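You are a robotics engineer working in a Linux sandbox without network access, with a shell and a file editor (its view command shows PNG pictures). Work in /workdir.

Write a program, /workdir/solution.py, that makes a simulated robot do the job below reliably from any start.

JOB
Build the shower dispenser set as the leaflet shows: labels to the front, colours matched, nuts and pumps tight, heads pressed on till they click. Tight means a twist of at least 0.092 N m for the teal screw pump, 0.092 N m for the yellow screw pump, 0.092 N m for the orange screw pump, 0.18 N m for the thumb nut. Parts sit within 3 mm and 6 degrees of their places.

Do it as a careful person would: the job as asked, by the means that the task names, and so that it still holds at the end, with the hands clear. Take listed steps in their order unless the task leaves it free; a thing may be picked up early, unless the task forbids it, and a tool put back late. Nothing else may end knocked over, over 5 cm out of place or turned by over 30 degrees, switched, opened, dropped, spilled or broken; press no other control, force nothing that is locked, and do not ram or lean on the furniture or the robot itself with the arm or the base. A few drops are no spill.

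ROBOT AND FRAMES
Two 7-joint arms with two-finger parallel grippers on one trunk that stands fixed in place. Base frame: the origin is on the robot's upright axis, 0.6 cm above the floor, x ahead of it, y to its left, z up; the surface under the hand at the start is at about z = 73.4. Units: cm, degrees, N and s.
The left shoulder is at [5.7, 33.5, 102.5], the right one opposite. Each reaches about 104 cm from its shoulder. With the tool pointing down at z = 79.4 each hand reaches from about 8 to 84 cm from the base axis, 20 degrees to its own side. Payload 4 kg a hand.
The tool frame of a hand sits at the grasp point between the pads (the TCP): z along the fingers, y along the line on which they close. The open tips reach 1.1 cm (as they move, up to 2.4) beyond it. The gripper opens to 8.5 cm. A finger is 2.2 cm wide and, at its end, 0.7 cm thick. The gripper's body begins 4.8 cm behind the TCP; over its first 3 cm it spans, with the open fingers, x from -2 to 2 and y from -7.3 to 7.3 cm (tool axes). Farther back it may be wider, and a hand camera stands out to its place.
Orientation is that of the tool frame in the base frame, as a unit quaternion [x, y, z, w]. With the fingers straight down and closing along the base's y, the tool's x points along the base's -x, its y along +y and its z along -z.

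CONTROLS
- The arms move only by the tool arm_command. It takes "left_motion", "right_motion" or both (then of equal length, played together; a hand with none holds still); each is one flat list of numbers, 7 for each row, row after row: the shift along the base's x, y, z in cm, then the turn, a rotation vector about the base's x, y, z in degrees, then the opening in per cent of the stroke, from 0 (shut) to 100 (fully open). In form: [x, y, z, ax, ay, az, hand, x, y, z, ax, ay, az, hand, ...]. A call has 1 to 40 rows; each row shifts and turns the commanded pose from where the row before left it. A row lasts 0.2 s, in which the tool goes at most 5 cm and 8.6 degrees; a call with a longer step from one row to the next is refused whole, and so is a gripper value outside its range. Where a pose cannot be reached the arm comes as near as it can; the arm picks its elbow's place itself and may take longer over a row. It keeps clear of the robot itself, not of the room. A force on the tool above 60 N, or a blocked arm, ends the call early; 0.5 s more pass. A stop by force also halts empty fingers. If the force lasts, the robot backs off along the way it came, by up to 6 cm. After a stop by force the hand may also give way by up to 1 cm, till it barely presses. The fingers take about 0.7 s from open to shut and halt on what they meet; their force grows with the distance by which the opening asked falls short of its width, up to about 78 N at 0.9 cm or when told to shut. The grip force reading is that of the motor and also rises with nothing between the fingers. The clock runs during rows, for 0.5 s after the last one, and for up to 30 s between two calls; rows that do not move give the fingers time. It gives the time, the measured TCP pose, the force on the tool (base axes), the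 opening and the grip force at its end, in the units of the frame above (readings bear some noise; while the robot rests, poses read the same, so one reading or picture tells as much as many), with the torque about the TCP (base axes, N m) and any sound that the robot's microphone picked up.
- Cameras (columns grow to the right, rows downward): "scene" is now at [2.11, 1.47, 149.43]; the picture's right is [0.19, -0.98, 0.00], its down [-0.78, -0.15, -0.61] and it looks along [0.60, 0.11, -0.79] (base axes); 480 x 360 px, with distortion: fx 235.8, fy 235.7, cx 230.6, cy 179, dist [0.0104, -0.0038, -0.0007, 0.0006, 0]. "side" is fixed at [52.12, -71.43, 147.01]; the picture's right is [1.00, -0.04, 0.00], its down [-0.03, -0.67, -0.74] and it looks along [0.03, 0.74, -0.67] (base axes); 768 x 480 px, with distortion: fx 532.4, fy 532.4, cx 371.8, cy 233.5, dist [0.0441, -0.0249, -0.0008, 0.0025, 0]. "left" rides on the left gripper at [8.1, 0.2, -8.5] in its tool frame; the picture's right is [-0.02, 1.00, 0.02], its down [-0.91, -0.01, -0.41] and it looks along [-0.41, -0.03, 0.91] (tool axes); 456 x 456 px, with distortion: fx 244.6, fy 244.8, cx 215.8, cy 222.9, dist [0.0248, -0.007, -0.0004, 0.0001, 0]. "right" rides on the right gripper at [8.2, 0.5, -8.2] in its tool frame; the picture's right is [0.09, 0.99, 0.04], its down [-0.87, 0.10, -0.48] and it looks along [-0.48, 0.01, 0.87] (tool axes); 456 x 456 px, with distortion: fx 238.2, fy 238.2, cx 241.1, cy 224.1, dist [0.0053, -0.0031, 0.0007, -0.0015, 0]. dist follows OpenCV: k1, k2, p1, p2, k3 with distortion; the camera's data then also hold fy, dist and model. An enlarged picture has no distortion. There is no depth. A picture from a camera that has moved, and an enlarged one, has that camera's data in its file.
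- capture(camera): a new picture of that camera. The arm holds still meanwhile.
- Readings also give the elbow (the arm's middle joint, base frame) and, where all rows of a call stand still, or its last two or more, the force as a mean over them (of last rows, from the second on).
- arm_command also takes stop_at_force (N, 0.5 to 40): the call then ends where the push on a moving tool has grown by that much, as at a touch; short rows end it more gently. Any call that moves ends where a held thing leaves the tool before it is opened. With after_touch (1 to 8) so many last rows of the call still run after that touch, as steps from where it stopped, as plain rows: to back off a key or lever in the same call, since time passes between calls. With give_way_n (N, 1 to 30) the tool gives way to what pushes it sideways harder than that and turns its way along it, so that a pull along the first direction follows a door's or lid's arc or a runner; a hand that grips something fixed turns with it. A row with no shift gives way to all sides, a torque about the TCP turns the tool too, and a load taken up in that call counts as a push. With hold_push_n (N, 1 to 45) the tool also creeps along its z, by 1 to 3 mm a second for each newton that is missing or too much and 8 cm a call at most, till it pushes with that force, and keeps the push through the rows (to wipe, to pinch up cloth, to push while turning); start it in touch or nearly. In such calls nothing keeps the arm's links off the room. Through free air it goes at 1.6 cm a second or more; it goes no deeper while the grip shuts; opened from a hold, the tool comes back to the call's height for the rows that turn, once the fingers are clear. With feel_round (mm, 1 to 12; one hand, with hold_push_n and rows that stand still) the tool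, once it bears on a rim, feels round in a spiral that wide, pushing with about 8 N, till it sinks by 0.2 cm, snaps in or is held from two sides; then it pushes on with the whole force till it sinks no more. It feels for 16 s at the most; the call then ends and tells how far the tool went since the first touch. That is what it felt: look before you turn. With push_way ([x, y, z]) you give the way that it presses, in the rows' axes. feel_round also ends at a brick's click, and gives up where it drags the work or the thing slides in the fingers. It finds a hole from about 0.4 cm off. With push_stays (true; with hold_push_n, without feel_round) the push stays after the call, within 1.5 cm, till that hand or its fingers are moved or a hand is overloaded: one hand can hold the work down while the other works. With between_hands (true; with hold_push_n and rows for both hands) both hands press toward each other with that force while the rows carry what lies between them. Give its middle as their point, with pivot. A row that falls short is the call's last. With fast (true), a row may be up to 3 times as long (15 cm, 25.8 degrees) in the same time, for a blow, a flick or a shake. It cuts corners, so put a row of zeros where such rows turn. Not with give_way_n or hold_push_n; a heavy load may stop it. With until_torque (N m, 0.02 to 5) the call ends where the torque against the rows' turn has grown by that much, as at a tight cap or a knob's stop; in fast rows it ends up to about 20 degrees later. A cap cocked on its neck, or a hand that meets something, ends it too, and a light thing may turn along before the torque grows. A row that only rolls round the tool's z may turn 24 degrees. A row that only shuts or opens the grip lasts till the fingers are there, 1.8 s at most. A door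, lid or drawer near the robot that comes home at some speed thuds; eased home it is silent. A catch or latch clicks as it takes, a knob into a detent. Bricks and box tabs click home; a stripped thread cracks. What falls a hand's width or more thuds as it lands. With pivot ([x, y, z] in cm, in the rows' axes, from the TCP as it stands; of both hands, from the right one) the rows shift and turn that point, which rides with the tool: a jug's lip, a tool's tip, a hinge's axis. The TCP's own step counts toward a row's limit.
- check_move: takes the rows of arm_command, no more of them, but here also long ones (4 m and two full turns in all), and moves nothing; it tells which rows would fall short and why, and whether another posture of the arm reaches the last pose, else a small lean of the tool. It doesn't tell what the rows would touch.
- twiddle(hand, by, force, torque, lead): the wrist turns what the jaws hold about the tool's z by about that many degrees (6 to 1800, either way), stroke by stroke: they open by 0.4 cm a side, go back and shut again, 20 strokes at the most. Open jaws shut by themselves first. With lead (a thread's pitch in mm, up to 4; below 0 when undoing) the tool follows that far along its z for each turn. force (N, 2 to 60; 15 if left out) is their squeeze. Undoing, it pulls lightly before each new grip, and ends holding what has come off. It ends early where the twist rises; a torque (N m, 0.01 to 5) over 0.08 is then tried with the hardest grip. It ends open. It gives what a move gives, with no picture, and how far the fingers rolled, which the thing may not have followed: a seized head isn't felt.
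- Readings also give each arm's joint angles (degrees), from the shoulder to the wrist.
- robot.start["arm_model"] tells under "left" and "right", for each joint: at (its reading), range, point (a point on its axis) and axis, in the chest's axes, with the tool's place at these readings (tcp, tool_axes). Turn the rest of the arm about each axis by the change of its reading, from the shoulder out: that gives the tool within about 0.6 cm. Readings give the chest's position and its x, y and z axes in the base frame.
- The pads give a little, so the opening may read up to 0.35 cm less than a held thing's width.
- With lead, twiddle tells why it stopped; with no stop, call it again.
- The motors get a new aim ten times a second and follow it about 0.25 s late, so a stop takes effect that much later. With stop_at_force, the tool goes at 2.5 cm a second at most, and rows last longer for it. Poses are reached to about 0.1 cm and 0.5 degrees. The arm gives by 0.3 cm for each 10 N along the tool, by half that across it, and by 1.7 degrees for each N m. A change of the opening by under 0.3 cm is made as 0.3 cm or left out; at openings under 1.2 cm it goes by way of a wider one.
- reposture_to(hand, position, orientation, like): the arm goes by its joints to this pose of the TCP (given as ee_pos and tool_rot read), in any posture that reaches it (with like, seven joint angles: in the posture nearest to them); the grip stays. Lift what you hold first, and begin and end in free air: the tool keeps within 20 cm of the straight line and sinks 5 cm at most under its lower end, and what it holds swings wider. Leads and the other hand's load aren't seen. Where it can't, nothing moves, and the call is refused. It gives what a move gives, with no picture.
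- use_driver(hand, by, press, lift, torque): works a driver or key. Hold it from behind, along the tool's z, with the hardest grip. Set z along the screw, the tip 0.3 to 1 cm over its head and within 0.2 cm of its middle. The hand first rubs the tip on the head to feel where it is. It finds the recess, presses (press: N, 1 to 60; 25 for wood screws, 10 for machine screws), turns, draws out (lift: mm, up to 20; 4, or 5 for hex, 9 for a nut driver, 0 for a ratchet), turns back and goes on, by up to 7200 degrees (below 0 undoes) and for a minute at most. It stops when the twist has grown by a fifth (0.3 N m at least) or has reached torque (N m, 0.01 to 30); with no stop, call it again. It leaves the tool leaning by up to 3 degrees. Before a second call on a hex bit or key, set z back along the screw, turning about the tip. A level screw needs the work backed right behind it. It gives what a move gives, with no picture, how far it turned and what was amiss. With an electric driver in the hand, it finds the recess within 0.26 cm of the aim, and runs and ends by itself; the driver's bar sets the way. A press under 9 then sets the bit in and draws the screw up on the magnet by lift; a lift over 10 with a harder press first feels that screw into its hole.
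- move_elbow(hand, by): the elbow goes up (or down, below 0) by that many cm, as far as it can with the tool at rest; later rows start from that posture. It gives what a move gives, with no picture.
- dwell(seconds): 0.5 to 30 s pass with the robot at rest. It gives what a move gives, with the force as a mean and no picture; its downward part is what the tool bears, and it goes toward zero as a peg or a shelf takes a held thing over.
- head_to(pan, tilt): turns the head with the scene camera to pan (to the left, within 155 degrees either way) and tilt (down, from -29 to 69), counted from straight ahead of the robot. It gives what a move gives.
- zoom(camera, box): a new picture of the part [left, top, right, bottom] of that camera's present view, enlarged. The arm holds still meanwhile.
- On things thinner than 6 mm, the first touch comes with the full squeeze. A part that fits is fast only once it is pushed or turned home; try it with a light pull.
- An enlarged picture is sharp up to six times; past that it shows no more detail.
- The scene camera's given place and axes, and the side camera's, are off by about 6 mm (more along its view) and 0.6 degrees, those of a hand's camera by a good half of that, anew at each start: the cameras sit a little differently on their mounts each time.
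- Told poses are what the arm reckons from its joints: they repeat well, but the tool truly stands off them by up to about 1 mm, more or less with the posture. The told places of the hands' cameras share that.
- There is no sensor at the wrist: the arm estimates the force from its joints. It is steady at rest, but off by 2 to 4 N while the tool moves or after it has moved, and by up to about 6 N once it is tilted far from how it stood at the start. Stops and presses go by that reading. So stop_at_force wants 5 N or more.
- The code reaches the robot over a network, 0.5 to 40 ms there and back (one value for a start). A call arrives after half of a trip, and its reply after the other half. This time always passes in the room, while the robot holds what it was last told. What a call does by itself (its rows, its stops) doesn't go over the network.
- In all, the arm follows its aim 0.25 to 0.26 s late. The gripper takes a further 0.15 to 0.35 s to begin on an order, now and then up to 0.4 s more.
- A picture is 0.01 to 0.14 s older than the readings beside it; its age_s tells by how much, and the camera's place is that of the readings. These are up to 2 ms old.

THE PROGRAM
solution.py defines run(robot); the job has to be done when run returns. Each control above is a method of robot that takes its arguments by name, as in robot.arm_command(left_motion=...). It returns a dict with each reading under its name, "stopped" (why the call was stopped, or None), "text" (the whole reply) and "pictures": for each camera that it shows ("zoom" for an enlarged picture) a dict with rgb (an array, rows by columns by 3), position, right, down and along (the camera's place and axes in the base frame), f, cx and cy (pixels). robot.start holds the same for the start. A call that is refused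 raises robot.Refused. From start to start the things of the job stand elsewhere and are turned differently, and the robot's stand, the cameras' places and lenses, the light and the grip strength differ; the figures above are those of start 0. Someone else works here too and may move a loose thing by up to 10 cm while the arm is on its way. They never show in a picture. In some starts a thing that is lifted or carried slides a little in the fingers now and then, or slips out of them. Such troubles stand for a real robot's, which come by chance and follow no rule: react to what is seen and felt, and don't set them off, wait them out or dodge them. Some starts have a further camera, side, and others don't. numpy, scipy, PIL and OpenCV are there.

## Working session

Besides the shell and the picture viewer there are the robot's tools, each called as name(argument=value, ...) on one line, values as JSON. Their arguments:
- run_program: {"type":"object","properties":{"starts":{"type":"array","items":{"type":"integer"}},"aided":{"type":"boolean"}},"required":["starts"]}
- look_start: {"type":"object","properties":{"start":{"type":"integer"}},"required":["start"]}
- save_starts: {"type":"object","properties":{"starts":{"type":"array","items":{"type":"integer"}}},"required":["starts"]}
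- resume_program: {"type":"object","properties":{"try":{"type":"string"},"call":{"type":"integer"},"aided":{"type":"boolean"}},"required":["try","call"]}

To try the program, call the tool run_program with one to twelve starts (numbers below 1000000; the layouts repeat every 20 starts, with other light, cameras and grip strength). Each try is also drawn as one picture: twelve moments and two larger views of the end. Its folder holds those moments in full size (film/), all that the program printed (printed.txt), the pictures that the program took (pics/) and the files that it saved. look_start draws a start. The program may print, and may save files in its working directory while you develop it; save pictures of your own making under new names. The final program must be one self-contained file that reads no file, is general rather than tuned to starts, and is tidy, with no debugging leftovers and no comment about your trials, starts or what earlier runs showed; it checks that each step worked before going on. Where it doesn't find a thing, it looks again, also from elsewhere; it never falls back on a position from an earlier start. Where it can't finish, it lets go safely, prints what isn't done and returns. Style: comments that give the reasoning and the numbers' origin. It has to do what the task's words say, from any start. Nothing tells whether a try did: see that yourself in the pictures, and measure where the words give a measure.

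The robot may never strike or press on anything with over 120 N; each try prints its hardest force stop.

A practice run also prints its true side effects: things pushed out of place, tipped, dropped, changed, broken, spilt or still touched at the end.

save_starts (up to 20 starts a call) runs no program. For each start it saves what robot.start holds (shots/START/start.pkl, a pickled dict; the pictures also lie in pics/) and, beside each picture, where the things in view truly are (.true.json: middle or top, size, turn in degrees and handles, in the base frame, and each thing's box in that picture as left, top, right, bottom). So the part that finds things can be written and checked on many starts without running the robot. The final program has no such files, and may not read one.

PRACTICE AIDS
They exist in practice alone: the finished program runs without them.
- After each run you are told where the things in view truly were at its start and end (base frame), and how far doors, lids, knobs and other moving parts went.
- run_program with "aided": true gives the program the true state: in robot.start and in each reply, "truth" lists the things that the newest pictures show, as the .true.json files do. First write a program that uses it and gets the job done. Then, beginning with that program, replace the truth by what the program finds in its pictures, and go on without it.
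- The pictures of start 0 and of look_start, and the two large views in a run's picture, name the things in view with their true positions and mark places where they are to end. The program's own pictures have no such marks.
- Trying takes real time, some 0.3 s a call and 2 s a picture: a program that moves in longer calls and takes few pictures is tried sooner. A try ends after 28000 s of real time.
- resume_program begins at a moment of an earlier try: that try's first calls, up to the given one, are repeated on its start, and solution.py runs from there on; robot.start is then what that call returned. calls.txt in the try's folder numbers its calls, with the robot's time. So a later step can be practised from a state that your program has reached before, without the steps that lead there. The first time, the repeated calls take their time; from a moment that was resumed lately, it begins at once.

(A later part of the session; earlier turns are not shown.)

```bash
cd /workdir; cat src/a_core.py src/b_arm.py
```

```text
"""Builds the shower dispenser set.

The leaflet's order is: drip dish, grid, three flasks, lock bar, two thumb nuts, three pumps, three heads.
Which colour goes where is read from the leaflet and from the strips on the stand's pockets.

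Seeing. The pictures have no depth, so each thing has a model of its edges, which is fitted to them. The
seats leave about 0.1 cm of play, and the cameras' places are only told to 0.3 to 0.6 cm. So the hand cameras
are first calibrated on their own finger pads and on the stand, which also gives the table's height and the
set's size. The head's camera then finds the loose parts.

Building. For each part the robot looks again just before it grips, sees how the part sits in the fingers and
where its seat is, feels it down, and looks from two sides whether it sits right. Nuts and pumps are turned
till their twist is measured to be enough, while the other hand keeps the stand from turning along. Heads are
pressed till their click is heard.

Setbacks. A step that fails raises a Setback. The hands are then cleared, the table is surveyed anew, and the
part is looked for from close by, however it has come to lie; it is set upright again if need be.

Units are cm, degrees, N and N m, and poses are in the base frame, unless something else is said.
"""
import contextlib
import copy
import dataclasses
import functools
import itertools

import cv2
import numpy as np
from scipy import ndimage
from scipy.spatial.distance import cdist
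from scipy.spatial.transform import Rotation

UP = np.array([0.0, 0.0, 1.0])
FINGERS_DOWN = np.diag([-1.0, 1.0, -1.0])


class Setback(Exception):
    """A step did not work out; it may be tried again."""


class Slip(Setback):
    """What the hand carried has fallen, from this place."""

    def __init__(self, message, place):
        super().__init__(message)
        self.place = place


# ---------------------------------------------------------------- geometry

def wrap(angle, period=360.0):
    return (angle + period / 2) % period - period / 2


def norm(v):
    return np.linalg.norm(v, axis=-1)


def unit(v):
    return v / np.maximum(norm(v), 1e-9)[..., None]


def bearing(v):
    """The angle of a vector about the z axis; heading() is the reverse."""
    return np.degrees(np.arctan2(v[..., 1], v[..., 0]))


def heading(angle):
    return np.array([np.cos(np.radians(angle)), np.sin(np.radians(angle)), 0.0])


def turn(vector):
    """Matrix of a rotation vector in degrees."""
    return cv2.Rodrigues(np.radians(np.asarray(vector, float)))[0]


def turn_of(matrix):
    return Rotation.from_matrix(matrix).as_rotvec(degrees=True)


def lean_of(axis):
    """The level rotation vector that takes the upright into this direction."""
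    about = np.cross(UP, axis)
    return unit(about) * np.degrees(np.arctan2(norm(about), axis[2]))


class Pose:
    """A place and a rotation, or an array of such. a @ b chains two of them; a(points) maps points."""

    def __init__(self, p=(0, 0, 0), R=None):
        self.p = np.array(p, float)
        self.R = np.eye(3) if R is None else np.array(R, float)

    def __matmul__(self, other):
        return Pose((self.R @ other.p[..., None])[..., 0] + self.p, self.R @ other.R)

    def __getitem__(self, index):
        return Pose(self.p[index], self.R[index])

    def __call__(self, points):
        return np.asarray(points, float) @ self.R.T + self.p

    def inv(self):
        return Pose(-self.R.T @ self.p, self.R.T)

    def moved(self, shift):
        return Pose(self.p + shift, self.R)

    def raised(self, by):
        return self.moved(np.multiply.outer(by, UP))

    def backed(self, by):
        return self.moved(-by * self.R[:, 2])

    def at_height(self, z):
        return self.raised(z - self.p[2])

    def turned(self, vector, about=None):
        about = self.p if about is None else about
        return Pose(about + turn(vector) @ (self.p - about), turn(vector) @ self.R)

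    @property
    def yaw(self):
        return bearing(self.R[:, 0])

    @property
    def tilt(self):
        return np.degrees(np.arccos(np.clip(self.R[..., 2, 2], -1, 1)))


def stacked(poses):
    return Pose([pose.p for pose in poses], [pose.R for pose in poses])


def step_between(a, b):
    """The shift and the turn that lead from one pose to another."""
    return np.r_[b.p - a.p, turn_of(b.R @ a.R.T)]


def angle_between(a, b, period):
    """How far two poses of a thing are turned apart, if it looks the same every `period` degrees (0: round)."""
    off = a.inv() @ b
    return max(off.tilt, abs(wrap(off.yaw, period)) if period else 0)


def upright(p, yaw=0.0):
    return Pose(p, turn(yaw * UP))


def tool_pose(p, yaw, lean=(0, 0, 0)):
    """Fingers down, the camera trailing behind the heading `yaw`, then leant over."""
    return Pose(p, turn(lean) @ turn(yaw * UP) @ FINGERS_DOWN)


def yaw_and_lean(pose):
    """The reverse of tool_pose()."""
    lean = lean_of(-pose.R[:, 2])
    return bearing(-(turn(-lean) @ pose.R)[:, 0]), lean


# ---------------------------------------------------------------- arms

STROKE = 8.5                    # the gripper's full opening
ROW_CM, ROW_DEG = 4.8, 8.3      # just under the limits of a row


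def tip_reach(width):
    """How far the finger tips stand beyond the TCP at this opening.

    Each finger rides on a 5.75 cm link; this gives the stated 1.1 cm open and 2.4 cm shut.
    """
    return np.sqrt(5.75 ** 2 - (width / 2 - 0.57) ** 2) - 3.3


class Link:
    """Passes calls to the robot and keeps its newest readings."""

    def __init__(self, robot):
        self.robot = robot
        self.now = dict(robot.start)

    def call(self, name, **arguments):
        try:
            reply = getattr(self.robot, name)(**arguments)
        except self.robot.Refused as refusal:
            raise Setback(f"{name} was refused: {refusal}") from None
        self.now.update(reply)
        return reply


class Arm:
    """One arm with its gripper and camera."""

    def __init__(self, link, side):
        self.link, self.side = link, side
        self.sign = 1 if side == "left" else -1
        model = link.now["arm_model"][side]
        joints = np.array(model["point"])
        self.shoulder = joints[1] + link.now["chest position"]
        self.upper, self.lower = norm(joints[3] - joints[1]), norm(joints[5] - joints[3])
        self.hand_length = norm(np.array(model["tcp"]) - joints[5])
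        self.opening = STROKE       # as last asked for
        self.lens = link.now["pictures"][side]
        self.told_mount = self.pose.inv() @ told_pose(self.lens)        # the camera in the tool frame
        self.correction = Pose()
        self.rest = tool_pose([44, 62 * self.sign, 104], 180)      # where it hides nothing from the head's camera
        self.load = None        # the body in the fingers, in the tool frame
        self.source = None      # the pose from which it was taken
        self.balked = False     # whether a move has fallen short in its present posture

    def reading(self, name):
        return np.array(self.link.now[f"{self.side}_{name}"], float)

    @property
    def pose(self):
        return Pose(self.reading("ee_pos"), Rotation.from_quat(self.reading("tool_rot")).as_matrix())

    @property
    def width(self):
        return float(self.reading("grip_width"))

    @property
    def twist(self):
        return self.reading("moment")[2]

    @property
    def mount(self):
        return self.told_mount @ self.correction

    def correct_camera(self, change, views):
        """Shift and turn the camera in the tool frame, also in views that it has already taken."""
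        self.correction = self.told_mount.inv() @ change @ self.mount
        for view in views:
            view.pose = view.tool @ self.mount

    def wrist(self, pose):
        """The wrist joint as seen from the shoulder."""
        return pose.p - self.hand_length * pose.R[..., 2] - self.shoulder

    def slack(self, pose):
        """Centimetres by which the pose lies inside the arm's reach."""
        wrist = self.wrist(pose)
        from_other = wrist[..., :2] + [0, 2 * self.shoulder[1]]
        # A nearly straight elbow tracks badly, and so does a wrist close over the shoulder or near the other arm.
        return np.min([self.upper + self.lower - 1.0 - norm(wrist), norm(wrist[..., :2]) - 16.0, norm(wrist) - 26.0,
                       norm(from_other) - 22.0], 0)

    def drawn_in(self, pose):
        """The nearest pose at this height that is in reach: leaning less, or with the wrist nearer to 40 cm out."""
        yaw, lean = yaw_and_lean(pose)
        inward = -heading(bearing(self.wrist(pose))) * np.sign(norm(self.wrist(pose)[:2]) - 40)
        changes = sorted(itertools.product(range(40), np.arange(0, norm(lean) + 0.01, 3)),
                         key=lambda pair: 3 * pair[0] + pair[1])
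        options = (tool_pose(pose.p + by * inward, yaw, lean - less * unit(lean)) for by, less in changes)
        return next((option for option in options if self.can_reach(option, 0)), pose)

    def forearm(self, pose):
        """The forearm's direction, with the elbow on top."""
        wrist = self.wrist(pose)
        along, span = unit(wrist), norm(wrist)[..., None]
        cosine = np.clip((span ** 2 + self.lower ** 2 - self.upper ** 2) / (2 * span * self.lower), -1, 1)
        return cosine * along - np.sqrt(1 - cosine ** 2) * unit(UP - along[..., 2:] * along)

    def roll(self, pose):
        """Where the last joint would stand in its range (0 to 360).

        Its two stops meet where the camera points back along the forearm.
        """
        return bearing(-(self.forearm(pose)[..., None] * pose.R).sum(-2)) % 360

    @property
    def roll_now(self):
        return 180 - self.sign * self.reading("joint angles")[6]

    @property
    def wound_up(self):
        """Whether the posture has drifted far from the one with the elbow on top, on which all plans count."""
        angles, pose = self.reading("joint angles"), self.pose
        elbow = self.shoulder + self.wrist(pose) - self.lower * self.forearm(pose)
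        return self.balked or abs(angles[[0, 2, 4]]).max() > 100 or norm(self.reading("elbow") - elbow) > 18

    def unwind(self, height):
        """Rise to this height and, if the robot finds a way, go over the resting place with the elbow on top."""
        self.balked = False
        self.send(self.rows_through([self.drawn_in(self.pose.at_height(height))]))
        with contextlib.suppress(Setback):
            self.link.call("reposture_to", hand=self.side, position=self.rest.at_height(height).p.tolist(),
                           orientation=Rotation.from_matrix(self.rest.R).as_quat().tolist(),
                           like=[-35, 20, 0, 80, 0, 80, 35])      # neither the upper arm nor the forearm is rolled

    def can_reach(self, pose, margin=25.0):
        """Whether the pose is in reach, with the last joint `margin` degrees off its stops."""
        forearm, fingers = self.forearm(pose), pose.R[..., 2]
        ahead = (forearm * fingers).sum(-1)
        drooping = (np.cross(unit(np.cross(UP, self.wrist(pose))), forearm) * fingers).sum(-1)
        # The wrist bends by 112 degrees at most, and flips over where it is nearly straight or bent upward.
        bends = (-0.37 < ahead) & (ahead < 0.975) & (drooping > -0.2 * np.sqrt(abs(1 - ahead ** 2)))
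        return bends & (self.slack(pose) >= 0) & (abs(self.roll(pose) - 180) < 180 - margin)

    def legs(self, poses, step=ROW_CM):
        """Straight legs through the poses, cut into rows; each turns the way that the wrist's stops allow."""
        here, roll = self.pose, self.roll_now
        for there in poses:
            (yaw, lean), (end_yaw, end_lean) = yaw_and_lean(here), yaw_and_lean(there)

            def leg(spin):
                count = int(max(norm(there.p - here.p) / step, (abs(spin) + norm(end_lean - lean)) / ROW_DEG)) + 1
                return [tool_pose(here.p + t * (there.p - here.p), yaw + t * spin, lean + t * (end_lean - lean))
                        for t in np.linspace(0, 1, count + 1)]

            short = leg(wrap(end_yaw - yaw))
            rolled = wrap(np.diff(self.roll(stacked(short)))).sum()
            extra = 360 * round((self.roll(there) - roll - rolled) / 360) if abs(rolled) > 12 else 0
            yield leg(wrap(end_yaw - yaw) + extra) if extra else short
            here, roll = there, roll + rolled + extra

    def rows_through(self, poses, step=ROW_CM):
        rows = []
        for leg in self.legs(poses, step):
            # The arm follows a quarter second late: a still row keeps it from cutting the corner.
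            rows += [np.zeros(6)] + [step_between(a, b) for a, b in zip(leg, leg[1:])]
        return rows[1:]

    def send(self, rows, **options):
        """Play rows of shift and turn; returns the last reply."""
        percent = float(np.clip(100 * self.opening / STROKE, 0, 100))
        for first in range(0, len(rows), 40):
            flat = [float(x) for row in rows[first:first + 40] for x in (*row, percent)]
            reply = self.link.call("arm_command", **{f"{self.side}_motion": flat}, **options)
            # The thinnest hold, the dish's wall, reads 0.3 cm.
            if self.load is not None and (self.width < 0.08 or "left the tool" in (reply["stopped"] or "")):
                self.load = None
                raise Slip("it slipped out of the fingers", self.pose.p)
            if reply["stopped"]:
                break
        return reply

    def move(self, *poses, step=ROW_CM):
        """Go through the poses in free air; a near miss of the last one gets a second go."""
        for way in (poses, poses[-1:]):
            # The arm overshoots by up to 0.3 cm, and a picture taken at once would still show that.
            reply = self.send(self.rows_through(way, step) + [np.zeros(6)] * 2)
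            if reply["stopped"]:
                raise Setback(f"the {self.side} arm was stopped: {reply['stopped']}")
            miss = step_between(self.pose, poses[-1])
            if norm(miss[:3]) < 0.5 and norm(miss[3:]) < 2:
                return
            if norm(miss[:3]) > 4:
                break
        self.balked = True
        raise Setback(f"the {self.side} arm fell short of its aim")

    def feel_to(self, pose, step=0.3, force=7.0):
        """Go slowly to the pose, but stop at a touch. Returns whether the way was free.

        The force reading is up to 4 N off while the tool moves, so a touch has to be more than that.
        """
        step = max(step, norm(pose.p - self.pose.p) / 39)       # all in one call
        return not self.send(self.rows_through([pose], step), stop_at_force=force)["stopped"]

    def slip_to(self, pose):
        """Slip the open fingers past something. The force reading drifts, so a first stop may be a false one."""
        if not (self.feel_to(pose) or self.feel_to(pose)):
            raise Setback("a finger met something on the way down")

    def settle(self, pose, within=0.04, tries=4):
        """Nudge the tool onto the pose: the joints stick, and a move ends about 0.1 cm off."""
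        for _ in range(tries):
            miss = step_between(self.pose, pose)
            if norm(miss[:2]) < within and abs(miss[2]) < 2 * within and norm(miss[3:]) < 10 * within:
                return
            count = int(max(norm(miss[:3]) / ROW_CM, norm(miss[3:]) / ROW_DEG)) + 1
            self.send([miss * 0.8 / count] * count)

    def swivel(self, point, angle, rise=0.0):
        """Turn about the upright through a point of the tool frame, rising meanwhile. Returns the angle turned."""
        start, yaw, count = self.pose, yaw_and_lean(self.pose)[0], int(abs(angle) / ROW_DEG) + 1
        path = [start.turned(t * angle * UP, start(point)).raised(t * rise) for t in np.linspace(0, 1, count + 1)]
        if stop := self.send([step_between(a, b) for a, b in zip(path, path[1:])])["stopped"]:
            raise Setback(f"the {self.side} arm was stopped: {stop}")
        return angle / 2 + wrap(yaw_and_lean(self.pose)[0] - yaw - angle / 2)

    def grip(self, width):
        self.opening = float(np.clip(width, 0, STROKE))
        return self.send([np.zeros(6)])

    def photo(self, points=None):
        """A picture of the hand camera, enlarged so that these points fill it."""
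        size = np.array(self.lens["rgb"].shape[1::-1]) - 1.0
        low, high = np.zeros(2), size
        if points is not None:
            seen = (self.pose @ self.mount).inv()(points)
            pixels = seen[:, :2] / np.maximum(seen[:, 2:], 1.0) * self.lens["f"] + [self.lens["cx"], self.lens["cy"]]
            low, high = np.clip(pixels.min(0), 0, size), np.clip(pixels.max(0), 0, size)
        half = size / 2 * np.clip(((high - low) / size).max(), 1 / 6, 0.98)     # sharp up to six times
        picture = enlarge(self.link, self.side, np.clip((low + high) / 2, half, size - half), half)
        told = told_pose(picture)
        return View(picture, told @ self.correction, told @ self.told_mount.inv(), self.width)


# ---------------------------------------------------------------- pictures

def told_pose(picture):
    axes = np.array([picture["right"], picture["down"], picture["along"]]).T
    return Pose(picture["position"], Rotation.from_matrix(axes).as_matrix())


def enlarge(link, camera, middle, half):
    """Enlarged pictures have no distortion, so even a whole view is taken as one."""
    box = [float(x) for x in (*(middle - half), *(middle + half))]
    return link.call("zoom", camera=camera, box=box)["pictures"]["zoom"]


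class View:
    """A picture with its camera and, for a hand camera, the tool's pose and opening."""

    def __init__(self, picture, pose, tool=None, width=None):
        self.rgb, self.f = picture["rgb"], picture["f"]
        self.centre = np.array([picture["cx"], picture["cy"]])
        self.pose, self.tool, self.width = pose, tool, width
        self.screens = []       # bodies that may hide what is looked for
        self.edges = Edges(self.rgb)
        self.paints = None

    def behind(self, screens):
        view = copy.copy(self)
        view.screens = screens
        return view

    def within(self, frame):
        """The same picture with this frame as its world."""
        view = self.behind([body.at(frame.inv() @ body.pose) for body in self.screens])
        view.pose, view.tool = frame.inv() @ self.pose, frame.inv() @ self.tool
        return view

    def project(self, points):
        seen = (points - self.pose.p) @ self.pose.R
        return seen[..., :2] / np.maximum(seen[..., 2:], 0.5) * self.f + self.centre

    def on_level(self, pixels, z):
        """Where the rays through these pixels meet the height z."""
        flat = (np.asarray(pixels, float) - self.centre) / self.f
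        rays = np.concatenate([flat, np.ones_like(flat[..., :1])], -1) @ self.pose.R.T
        return self.pose.p + rays * ((z - self.pose.p[2]) / np.minimum(rays[..., 2:], -0.05))

    def shows(self, points, swell=0.05):
        """Which points lie in the picture and behind no screen."""
        pixels = self.project(points)
        shown = ((pixels > 3) & (pixels < np.array(self.rgb.shape[1::-1]) - 4)).all(-1)
        for screen in self.screens:
            shown[shown] = ~screen.hides(points[shown], self.pose.p, swell)
        return shown


def mosaic(views):
    """Join enlarged pictures taken from one place into one, fading them into each other."""
    f = min(view.f for view in views)
    corners = np.vstack([(np.array([[0, 0], view.rgb.shape[1::-1]]) - view.centre) * f / view.f for view in views])
    centre, size = -corners.min(0), tuple(np.ptp(corners, axis=0).astype(int))
    total = 0
    for view in views:
        rows, columns = (np.minimum(np.arange(n), np.arange(n)[::-1]) + 1e-4 for n in view.rgb.shape[:2])
        weighted = np.dstack([view.rgb, np.ones(view.rgb.shape[:2])]) * np.outer(rows, columns)[..., None]
        warp = np.column_stack([np.eye(2) * f / view.f, centre - view.centre * f / view.f])
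        total += cv2.warpAffine(np.float32(weighted), warp, size, borderMode=cv2.BORDER_REPLICATE)
    rgb = np.round(total[..., :3] / total[..., 3:]).astype(np.uint8)
    return View({"rgb": rgb, "f": f, "cx": centre[0], "cy": centre[1]}, views[0].pose)
```

```bash
cd /workdir; cat src/c_edges.py src/e_find.py
```

```text
# ---------------------------------------------------------------- edge models

class Shape:
    """A thing in its own frame: points on its edges, and solids that hide what lies behind them."""

    def __init__(self, core=None, halo=None):
        self.core, self.halo = core, halo       # points that show the thing's own colour, and points that must not
        self.samples = np.zeros((0, 11))        # place, direction, outward way, rounding, weight
        self.boxes, self.drums = [], []

    def _add(self, places, ways, weight, rounding=0.0, outward=(0, 0, 0)):
        count = len(places)
        for side in {rounding, -rounding}:
            columns = [places, np.broadcast_to(ways, (count, 3)), np.broadcast_to(outward, (count, 3)),
                       np.full((count, 1), side), np.full((count, 1), weight)]
            self.samples = np.vstack([self.samples, np.hstack(columns)])

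    def line(self, a, b, count, weight=1.0, rounding=0.0, outward=(0, 0, 0)):
        """A straight edge. With a rounding, a to b is the axis of a rod whose outline is meant."""
        a, b = np.array(a, float), np.array(b, float)
        places = a + np.outer((np.arange(count) + 0.7) / (count + 0.4), b - a)
        self._add(places, unit(b - a), weight, rounding, unit(np.array(outward, float)))

    def frame(self, half_x, half_y, z, counts, at=(0, 0), weight=1.0, rounding=0.0, facing=1):
        """Four level edges; rounded ones belong to the top (facing 1) or the foot (-1) of a block."""
        half_x, half_y, z = half_x - rounding, half_y - rounding, z - facing * rounding
        x, y = at
        for s in (-1, 1):
            self.line((x - half_x, y + s * half_y, z), (x + half_x, y + s * half_y, z), counts[0],
                      weight, rounding, (0, s, facing))
            self.line((x + s * half_x, y - half_y, z), (x + s * half_x, y + half_y, z), counts[1],
                      weight, rounding, (s, 0, facing))

    def ring(self, radius, z, count, at=(0, 0), weight=1.0):
        angles = 2 * np.pi * np.arange(count) / count
        spokes = np.stack([np.cos(angles), np.sin(angles), 0 * angles], 1)
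        self._add(spokes * radius + [*at, z], np.cross(UP, spokes), weight)

    def box(self, half_x, half_y, foot, top, at=(0, 0)):
        self.boxes.append(np.array([[at[0] - half_x, at[1] - half_y, foot], [at[0] + half_x, at[1] + half_y, top]]))

    def drum(self, radius, foot, top, count, at=(0, 0), weight=1.0):
        """An upright cylinder: a solid, and its two flanks as edges."""
        self.drums.append((np.array(at, float), radius, foot, top))
        self.line((*at, foot), (*at, top), count, weight, radius)

    def holding(self, other, place):
        """This shape with another one added at a place."""
        shape = Shape(self.core, self.halo)
        shape.samples = np.vstack([self.samples, other.samples + np.pad(place, (0, 8))])
        shape.boxes = self.boxes + [box + place for box in other.boxes]
        shape.drums = self.drums + [(at + place[:2], radius, foot + place[2], top + place[2])
                                    for at, radius, foot, top in other.drums]
        return shape

    def hides(self, points, eye, swell=-0.03):
        """Which points have one of the solids, grown by `swell`, between them and the eye."""
        ray = eye - points
        ray[np.abs(ray) < 1e-9] = 1e-9
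        hidden = np.zeros(len(points), bool)

        def crosses(low, high):
            a, b = (low - swell - points) / ray, (high + swell - points) / ray
            return np.maximum(np.minimum(a, b).max(1), 0) < np.minimum(np.maximum(a, b).min(1), 1)

        if not (self.boxes or self.drums) or not crosses(*self.corners[[0, -1]]).any():
            return hidden
        for low, high in self.boxes:
            hidden |= crosses(low, high)
        for at, radius, foot, top in self.drums:
            off, flat = points[:, :2] - at, (ray[:, :2] ** 2).sum(1)
            nearest = -(off * ray[:, :2]).sum(1) / flat
            half = np.sqrt(np.maximum(nearest ** 2 - ((off ** 2).sum(1) - (radius + swell) ** 2) / flat, 0))
            a, b = (foot - swell - points[:, 2]) / ray[:, 2], (top + swell - points[:, 2]) / ray[:, 2]
            enter = np.maximum(np.maximum(nearest - half, np.minimum(a, b)), 0)
            hidden |= enter < np.minimum(np.minimum(nearest + half, np.maximum(a, b)), 1)
        return hidden

    def distance(self, points):
        """From each point to the nearest solid, below 0 inside one."""
        beyond = [np.maximum(low - points, points - high) for low, high in self.boxes]
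        beyond += [np.stack([norm(points[:, :2] - at) - radius, foot - points[:, 2], points[:, 2] - top], 1)
                   for at, radius, foot, top in self.drums]
        beyond = np.array(beyond)
        return (norm(np.maximum(beyond, 0)) + np.minimum(beyond.max(2), 0)).min(0)

    def corners(self):
        """The corners of the box round all solids."""
        ends = np.vstack(self.boxes + [[[*(at - radius), foot], [*(at + radius), top]]
                                       for at, radius, foot, top in self.drums])
        return np.array(list(itertools.product(*zip(ends.min(0), ends.max(0)))))

    def outline(self, eye):
        """Places, directions and weights of the edges as seen from the eye; hidden ones weigh nothing."""
        places, ways, outward = self.samples[:, 0:3], self.samples[:, 3:6], self.samples[:, 6:9]
        rounding, weights = self.samples[:, 9:10], self.samples[:, 10]
        offset = rounding * unit(np.cross(ways, eye - places))
        outermost = (offset * outward).sum(1) >= 0.7 * norm(offset) * norm(outward)
        places = places + offset
        return places, ways, weights * (outermost & ~self.hides(places, eye))


class Body:
    """A shape at a pose and a size."""

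    def __init__(self, shape, pose, size=1.0):
        self.shape, self.pose, self.size = shape, pose, size

    def __call__(self, points):
        return self.pose(np.asarray(points, float) * self.size)

    def local(self, points):
        return self.pose.inv()(points) / self.size

    def at(self, pose):
        return Body(self.shape, pose, self.size)

    @property
    def corners(self):
        return self(self.shape.corners)

    def distance(self, points):
        return self.shape.distance(self.local(points)) * self.size

    @property
    def middle(self):
        return self(self.shape.core.mean(0))

    @property
    def foot(self):
        """The height of its lowest point."""
        edges = self.shape.samples
        level = norm((edges[:, 3:6] @ self.pose.R.T)[:, :2])
        return (self(edges[:, :3])[:, 2] - self.size * abs(edges[:, 9]) * level).min()

    def around(self, margin):
        """Points that enclose it with this much to spare."""
        return np.vstack([self.corners + margin * way for way in np.vstack([np.eye(3), -np.eye(3)])])

    def put_on(self, z):
        return self.at(self.pose.raised(z - self.foot))

    def hides(self, points, eye, swell):
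        return self.shape.hides(self.local(points), self.local(eye), swell)

    def trace(self, view):
        """The edges in a view: places, pixels, normals in the picture and weights (0 where hidden)."""
        places, ways, weights = self.shape.outline(self.local(view.pose.p))
        places = self(places)
        pixels = view.project(places)
        along = unit(view.project(places + 0.01 * ways @ self.pose.R.T) - pixels)
        weights[weights > 0] *= view.shows(places[weights > 0])
        return places, pixels, along[:, ::-1] * [1, -1], weights


def sample(image, pixels):
    """Values of an image at an array of pixel places, 0 outside it."""
    flat = np.asarray(pixels, np.float32).reshape(-1, 2)
    count = len(flat)
    rows = np.resize(flat, (count // 1024 + 1, 1024, 2))        # remap wants a map of modest sides
    values = cv2.remap(image, rows, None, cv2.INTER_LINEAR)
    return values.reshape(-1, *image.shape[2:])[:count].reshape(pixels.shape[:-1] + image.shape[2:])


class Edges:
    """Colour gradients of a picture, with the level below which they are only grain."""

    def __init__(self, rgb):
        smooth = cv2.GaussianBlur(rgb.astype(np.float32), (0, 0), 0.8)
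        self.dx = cv2.Sobel(smooth, cv2.CV_32F, 1, 0, scale=1 / 8)
        self.dy = cv2.Sobel(smooth, cv2.CV_32F, 0, 1, scale=1 / 8)
        self.grain = 1.0 + 1.5 * float(np.median(norm(self.dx[::4, ::4])))
        self.fields = {}

    def nearest(self, pixels, normals, reach):
        """Along each normal: the way to the likeliest edge within reach, and its clearness (0 to 1)."""
        steps = np.arange(-np.ceil(reach) - 1, np.ceil(reach) + 2)
        along = normals[:, ::-1] * [1, -1]
        spots = (pixels[:, None, None] + steps[:, None, None] * normals[:, None, None]
                 + np.array([-2.0, 0, 2.0])[:, None] * along[:, None, None])
        dx, dy = sample(self.dx, spots).mean(2), sample(self.dy, spots).mean(2)
        across = norm(dx * normals[:, None, :1] + dy * normals[:, None, 1:])
        askew = norm(dx * along[:, None, :1] + dy * along[:, None, 1:])[:, 1:-1]
        before, peak, after = across[:, :-2], across[:, 1:-1], across[:, 2:]
        # An edge is a peak of the gradient well above the grain, and runs the same way as the model's.
        clear = peak ** 2 / (peak ** 2 + (1.5 * self.grain) ** 2) * ((peak >= before) & (peak > after))
        # A sharpened picture rings beside strong edges, so much weaker neighbours count for less.
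        clear *= (askew < 0.5 * peak) * np.minimum(1, 3 * peak / (peak.max(1, keepdims=True) + 1e-6))
        best = np.argmax(clear * np.exp(-(steps[1:-1] / reach) ** 2), 1)
        rows = np.arange(len(best))
        a, b, c = before[rows, best], peak[rows, best], after[rows, best]       # a parabola's top, between the pixels
        return steps[best + 1] + np.clip((c - a) / np.maximum(2 * (2 * b - a - c), 1e-6), -1, 1), clear[rows, best]

    def ridges(self):
        """Thin edges as vectors at twice their angle, so that the two sides of a line don't cancel."""
        xx, yy, xy = (self.dx ** 2).sum(2), (self.dy ** 2).sum(2), (self.dx * self.dy).sum(2)
        doubled = np.dstack([xx - yy, 2 * xy])
        power = norm(doubled)
        angle = np.arctan2(doubled[..., 1], doubled[..., 0]) / 2
        here = np.dstack(np.indices(power.shape, np.float32)[::-1])
        normal = np.dstack([np.cos(angle), np.sin(angle)])
        ridge = (power >= sample(power, here + normal)) & (power > sample(power, here - normal))
        return doubled * (ridge / (power + (2 * self.grain) ** 2))[..., None]

    def field(self, pixels, blur):
        """The ridges at these places, spread by `blur` pixels and at most 1 long."""
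        # Each spread picture is kept, so there are few of them, and the smooth ones are thinned out.
        blur = 1.25 ** round(np.log(max(blur, 1.0)) / np.log(1.25))
        step = int(blur / 2) + 1
        if blur not in self.fields:
            spread = cv2.GaussianBlur(self.ridges, (0, 0), blur)[::step, ::step] * np.float32(blur * 2.5)
            self.fields[blur] = spread / np.maximum(norm(spread), 1)[..., None]
        return sample(self.fields[blur], pixels / step)


# ---------------------------------------------------------------- fitting a body to pictures
#
# A "doubt" lists how far off a first guess may be: shifts along x, y, z (cm), turns about
# x, y, z (degrees) and the size (a fraction). A zero keeps that figure as it is.
#
# A fit is judged by the share of the model's edges that are found. Gloss and shade wash some out, so a true fit
# has 0.4 to 0.9; a false one gets up to about 0.3 by chance. The limits used below come from that.

def best_of(fits):
    """Of pairs of a body and its score, the best."""
    return max(fits, key=lambda fit: fit[1], default=(None, 0.0))


def changed(body, change, pivot):
    return Body(body.shape, body.pose.turned(change[3:6], pivot).moved(change[:3]), body.size * (1 + change[6]))


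def pixels_per_cm(view, places):
    return view.f / max(float(np.median((places - view.pose.p) @ view.pose.R[:, 2])), 1.0)


def match(body, view, changes, pivot, blur, paint=None, most=160):
    """How well the body, changed in each of these ways, lies on edges (and on its own colour)."""
    places, _, normals, weights = body.trace(view)
    chosen = np.flatnonzero(weights)
    if len(chosen) < 8:
        return np.zeros(len(changes))
    chosen = chosen[np.linspace(0, len(chosen) - 1, min(most, len(chosen))).astype(int)]
    turns = Rotation.from_rotvec(changes[:, 3:6], degrees=True).as_matrix().transpose(0, 2, 1)

    def spots(points):
        grown = (points - body.pose.p) * (1 + changes[:, 6, None, None]) + body.pose.p
        return view.project((grown - pivot) @ turns + pivot + changes[:, None, :3])

    x, y = normals[chosen].T
    field = view.edges.field(spots(places[chosen]), blur * pixels_per_cm(view, places[chosen]))
    agreement = np.maximum(field[..., 0] * (x * x - y * y) + field[..., 1] * 2 * x * y, 0)
    score = agreement @ weights[chosen] / weights[chosen].sum()
    if paint:
        score = (score + sample(view.paints[paint], spots(body(body.shape.core))).mean(1)) / 2
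        if body.shape.halo is not None:
            score -= sample(view.paints[paint], spots(body(body.shape.halo))).mean(1) / 2
    return score


def search(body, views, doubt, pivot, paint, count=1200):
    """The best few poses within the doubt: random tries, narrowed round the best as the blur shrinks."""
    radius = np.percentile(norm(body(body.shape.samples[:, :3]) - pivot), 80)
    lever = np.array([1, 1, 1, *[np.radians(radius)] * 3, radius])      # cm that a unit of each change moves an edge
    # The first blur is about as wide as the gaps between the tries, the last little more than a pixel.
    finest = 1.2 / max(pixels_per_cm(view, body.pose.p[None]) for view in views)
    blur = max((doubt * lever).max() / 7, finest)
    random = np.random.default_rng(0)
    changes = np.vstack([np.zeros(7), random.uniform(-1, 1, (2 * count, 7)) * doubt])
    for _ in range(2 + int(np.log(blur / finest) / np.log(1.6) + 0.99)):
        scores = sum(match(body, view, changes, pivot, max(blur, finest), paint) for view in views)
        best = []
        for change in changes[np.argsort(-scores)[:300]]:
            if len(best) < 12 and all(norm((change - other) * lever) > blur for other in best):
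                best.append(change)
        steps = random.normal(size=(count, 7)) * np.minimum(doubt / 2, blur / lever)
        steps *= random.uniform(0.3, 1.3, (count, 1))
        changes = np.clip(np.vstack([best, np.resize(best, (count, 7)) + steps]), -1.3 * doubt, 1.3 * doubt)
        blur = max(blur / 1.6, 0.7 * finest)
    distinct = [change for change in best if norm((change - best[0]) * lever) > 2.5 * finest]
    return best[:1] + distinct[:2]


def misfits(body, view, reach):
    """Compare the body's edges with the nearest ones in the view. For each visible edge point, returns its place,
    its misfit, what a shift of the point along x, y and z does to that, its weight and the clearness of its edge.
    """
    places, pixels, normals, weights = body.trace(view)
    places, pixels, normals, weights = (a[weights > 0] for a in (places, pixels, normals, weights))
    if len(places) < 8:
        return np.zeros((0, 3)), np.zeros(0), np.zeros((0, 3)), np.zeros(0), np.zeros(0)
    miss, clear = view.edges.nearest(pixels, normals, reach)
    slant = -((pixels - view.centre) * normals).sum(1, keepdims=True)
    pull = np.hstack([view.f * normals, slant]) @ view.pose.R.T / ((places - view.pose.p) @ view.pose.R[:, 2:])
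    # One unit of misfit: a pixel, or the 0.02 cm to which models and arm poses are good.
    unit_miss = max(1.0, 0.02 * pixels_per_cm(view, places))
    return places, miss / unit_miss, pull / unit_miss, weights, clear


def effects(places, pull, pivot, origin):
    """What each of the seven figures of a change does to the misfits."""
    growing = (pull * (places - origin)).sum(1, keepdims=True)
    return np.hstack([pull, np.radians(np.cross(places - pivot, pull)), growing])


def robust_step(rows, misses, trust, reach, doubt, change):
    """The change, improved by least squares that ignore far misses, and the weight left to each miss."""
    free, step = doubt > 0, np.zeros(len(doubt))
    prior, used = 1 / doubt[free] ** 2, rows[:, free]
    for _ in range(6):
        weights = trust / (1 + ((misses - rows @ step) / (0.6 * reach)) ** 2) ** 2
        step[free] = np.linalg.solve(used.T @ (used * weights[:, None]) + np.diag(prior),
                                     used.T @ (weights * misses) - prior * change[free])
    return change + step, weights


def polish(body, views, doubt, pivot, change):
    """Pull the body onto the nearest edges. Returns it and the share of its edges found."""
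    for reach in (4, 3, 2, 2):      # pixels
        now = changed(body, change, pivot)
        places, misses, pull, weights, clear = map(np.concatenate, zip(*(misfits(now, view, reach) for view in views)))
        if not len(places):
            return body, 0.0
        rows = effects(places, pull, pivot + change[:3], now.pose.p)
        change, found = robust_step(rows, misses, weights * clear, reach, doubt, change)
    return changed(body, change, pivot), float(found.sum() / weights.sum())


def align(body, views, doubt, pivot=None, paint=None):
    """Fit a body to the views. Returns it with the share of its edges that were found."""
    doubt = np.array(doubt, float)
    pivot = body.pose.p if pivot is None else np.asarray(pivot, float)
    return best_of(polish(body, views, doubt, pivot, change) for change in search(body, views, doubt, pivot, paint))


def shaken(body, views):
    """A fit may lock onto the wrong ones of several parallel edges, a wall's thickness apart.

    Nudge it about by that much, and keep whatever finds more edges.
    """
    random, best = np.random.default_rng(0), (body, 0.0)
    half = np.ptp(body.shape.corners, axis=0) / 2
    degrees_per_cm = np.degrees(1 / np.sqrt(half @ half - half ** 2))       # of a corner's way, about each of its axes
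    for k in range(150):
        body = best[0]
        shift, swing = random.normal(0, 0.35 * bool(k), (2, 3)) * (random.random((2, 3)) < 0.5)
        change = np.r_[body.pose.R @ shift, body.pose.R @ (swing * degrees_per_cm), 0]
        best = best_of([best, polish(body, views, np.array([1, 1, 1, 20, 20, 20, 0]), body.middle, change)])
    return best[0]


def adjust_cameras(body, cameras):
    """Fit a body on the table and the hand cameras' mounts together.

    Each camera comes as its views of its own pads and of the body. The pads fix its place, but its aim only
    to 0.3 degrees; views of one body from all round fix the aim. Returns the body, and each camera's
    correction in its tool frame.
    """
    # The unknowns: a change of the body, one of each camera, and the arm's own error at each view.
    doubt = np.r_[[1, 1, 1, 0, 0, 2, 0.03], ([0.5] * 6 + [0]) * len(cameras),
                  [0.03] * 3 * sum(len(views) for _, views in cameras)]
    change = np.zeros(len(doubt))

    def correction(k):
        return Pose(change[7 * k:7 * k + 3], turn(change[7 * k + 3:7 * k + 6]))

    for reach in (5, 4, 3, 2, 2, 2):
        now, terms, column = changed(body, change[:7], body.pose.p), [], 7 + 7 * len(cameras)
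        for k, (pad_views, views) in enumerate(cameras, 1):
            for view in pad_views + views:
                of_body, seen = view in views, copy.copy(view)
                seen.pose = view.tool @ correction(k) @ view.tool.inv() @ view.pose
                if of_body:
                    seen.pose = seen.pose.moved(change[column:column + 3])
                subject = now if of_body else Body(pads_shape(view.width), view.tool)
                places, misses, pull, weights, clear = misfits(subject, seen, reach)
                rows = np.zeros((len(places), len(change)))
                rows[:, 7 * k:7 * k + 7] = -effects(view.tool.inv()(places), pull @ view.tool.R, 0, 0)
                if of_body:
                    rows[:, :7], rows[:, column:column + 3] = effects(places, pull, now.pose.p, now.pose.p), -pull
                    column += 3
                terms.append((rows, misses, weights * clear * (1 if of_body else 0.3)))
        change, _ = robust_step(*map(np.concatenate, zip(*terms)), reach, doubt, change)
    return changed(body, change[:7], body.pose.p), [correction(k + 1) for k in range(len(cameras))]


# ---------------------------------------------------------------- finding things

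TABLE_RGB = np.array([0.76, 0.72, 0.61])        # the table's beige in white light
# Lowest and highest hue, saturation and value, once the picture is scaled to give the table that colour.
# The ranges take in both lit and shaded faces; where they overlap, the shapes tell the things apart.
PAINTS = {
    "teal": ((140, 0.24, 0.2), (215, 2, 2)),
    "yellow": ((44, 0.36, 0.35), (85, 2, 2)),
    "orange": ((5, 0.47, 0.4), (42, 2, 2)),
    "brass": ((25, 0.4, 0.25), (60, 2, 2)),
    "wood": ((28, 0.29, 0.45), (56, 0.57, 2)),
    "purple": ((235, 0.15, 0.1), (335, 2, 2)),
    "black": ((-99, -1, 0.08), (999, 0.3, 0.46)),
    "grey": ((-99, -1, 0.5), (999, 0.17, 2)),
    "white": ((-99, -1, 0.68), (999, 0.15, 2)),
}
PAINT_BLEND = np.float32([12, 0.06, 0.12])      # the widths over which a paint fades out at those limits


class Paints(dict):
    """For each paint, a map of how much each pixel looks like it (0 to 1).

    Every camera has its own colour cast, so colours are judged against that of the bare table.
    """

    def __init__(self, rgb, table_rgb):
        super().__init__()
        scaled = (rgb * TABLE_RGB / np.maximum(table_rgb, 1)).astype(np.float32)
        self.hsv = cv2.cvtColor(cv2.GaussianBlur(scaled, (0, 0), 1.0), cv2.COLOR_RGB2HSV)

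    def __missing__(self, paint):
        low, high = np.float32(PAINTS[paint])
        inside = np.minimum(self.hsv - low, high - self.hsv) / PAINT_BLEND
        self[paint] = np.clip(inside + 0.5, 0, 1).prod(2)
        return self[paint]

    def tint(self, pixels):
        """The median colour at these pixels, as a vector: its direction is the hue, its length the saturation."""
        columns, rows = pixels.astype(int).T
        return np.median([saturation * heading(hue) for hue, saturation, _ in self.hsv[rows, columns]], 0)


def median_colour(views, points):
    return np.median(np.vstack([sample(view.rgb, view.project(points))[view.shows(points)] for view in views]), 0)


def painted(view, paint, points):
    """How much the view shows the paint at each of these points; 0 where it doesn't show the point."""
    return sample(view.paints[paint], view.project(points)) * view.shows(points)


def scored(body, views, paint):
    """The body and its score: the share of its edges found, less if it lacks its paint or is mostly hidden."""
    weights = [(body.trace(view)[3], body.shape.outline(body.local(view.pose.p))[2]) for view in views]
    seen, whole = np.sum(weights, 2).T
    shares = np.array([polish(body, [view], np.zeros(7), body.pose.p, np.zeros(7))[1] for view in views])
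    # A false fit may lie on other things' edges in some views, but not in all: the harmonic mean heeds the worst.
    share = 1 / np.average(1 / (shares + 0.02), weights=seen * (shares > 0) + 1e-6) - 0.02
    colour = max(painted(view, paint, body(body.shape.core)).mean() for view in views)
    return body, share * np.sqrt(colour) * min(1, 1.6 * seen.sum() / max(whole.sum(), 1))


def rated(body, views, doubt, paint):
    """The body fitted to the views, and its score."""
    return scored(align(body, views, doubt, paint=paint)[0], views, paint)


def likeliest(guesses, count, period):
    """The best few of these pairs of score and pose, none of them close to a better one."""
    poses = []
    for score, pose in sorted(guesses, key=lambda guess: -guess[0]):
        if len(poses) == count or score < 0.3:
            break
        if all(norm(pose.p - other.p) > 3 or angle_between(pose, other, period) > 25 for other in poses):
            poses.append(pose)
    return poses


def level_guesses(body, span, paint, views, feet):
    """Scores and poses of the body, turned by up to `span` and set on these places, wherever its paint shows.

    `feet` gives the places for a spacing.
    """
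    radius = norm((body.corners - body.middle)[:, :2]).max()
    step = np.clip(radius / 10, 0.4, 2.0)
    yaws = np.arange(0, span or 1, np.degrees(1.5 * step / radius))     # each moves its far end by little over a step
    spots = feet(step) + (body.middle[2] - body.foot) * UP
    # Its upper parts may hide its middle, so the paint only has to be near.
    reach = 1 + int(2 * step + (body.corners[:, 2].max() - body.middle[2]) / 2)
    nearby = [cv2.dilate(view.paints[paint], np.ones((9, 9), np.uint8), iterations=reach) for view in views]
    spots = spots[np.any([sample(near, view.project(spots)) > 0.5 for near, view in zip(nearby, views)], 0)]
    shown = np.array([view.shows(spots) for view in views])
    tiles = np.round(spots[:, :2] / 20) @ [1, 1000]      # within 20 cm a thing looks much the same
    for tile, yaw in itertools.product(np.unique(tiles[shown.any(0)]), yaws):
        chosen = (tiles == tile) & shown.any(0)
        places = spots[chosen]
        pose = body.pose.turned(yaw * UP, body.middle).moved(places.mean(0) - body.middle)
        changes = np.pad(places - places.mean(0), ((0, 0), (0, 4)))
        scores = np.average([match(body.at(pose), view.behind([]), changes, pose.p, 0.6 * step, paint, most=80)
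                             for view in views], 0, shown[:, chosen])
        for k in np.argsort(-scores)[:40]:
            yield scores[k], pose.moved(changes[k, :3])


def painted_spots(paint, views, cells, free):
    """The middle of the largest lump of free cells that the views agree to have this paint, if there is one."""
    shown = sum(view.shows(cells) for view in views)
    coloured = sum(painted(view, paint, cells) > 0.4 for view in views)
    lumps, count = ndimage.label((coloured == shown) & (shown > 1) & free)
    return [cells[lumps == 1 + np.bincount(lumps.ravel())[1:].argmax()].mean(0)] if count else []


def tumbled_guesses(body, lies, paint, views, middle):
    """Scores and poses of the body about this middle: in its usual lies, and turned any way."""
    turns = [turn(yaw * UP) @ turn(lie) for lie in ((0, 0, 0), *lies) for yaw in range(0, 360, 12)]
    changes = np.random.default_rng(0).uniform(-1, 1, (80, 7)) * [1.2, 1.2, 2, 0, 0, 0, 0]
    blur = 0.08 * norm(body.corners - body.middle).max()
    for R in [*turns, *Rotation.random(400, 0).as_matrix()]:
        guess = body.at(Pose(middle - body.at(Pose(R=R)).middle, R))
        scores = np.mean([match(guess, view.behind([]), changes, middle, blur, paint, most=60) for view in views], 0)
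        yield scores.max(), guess.pose.moved(changes[scores.argmax(), :3])
```

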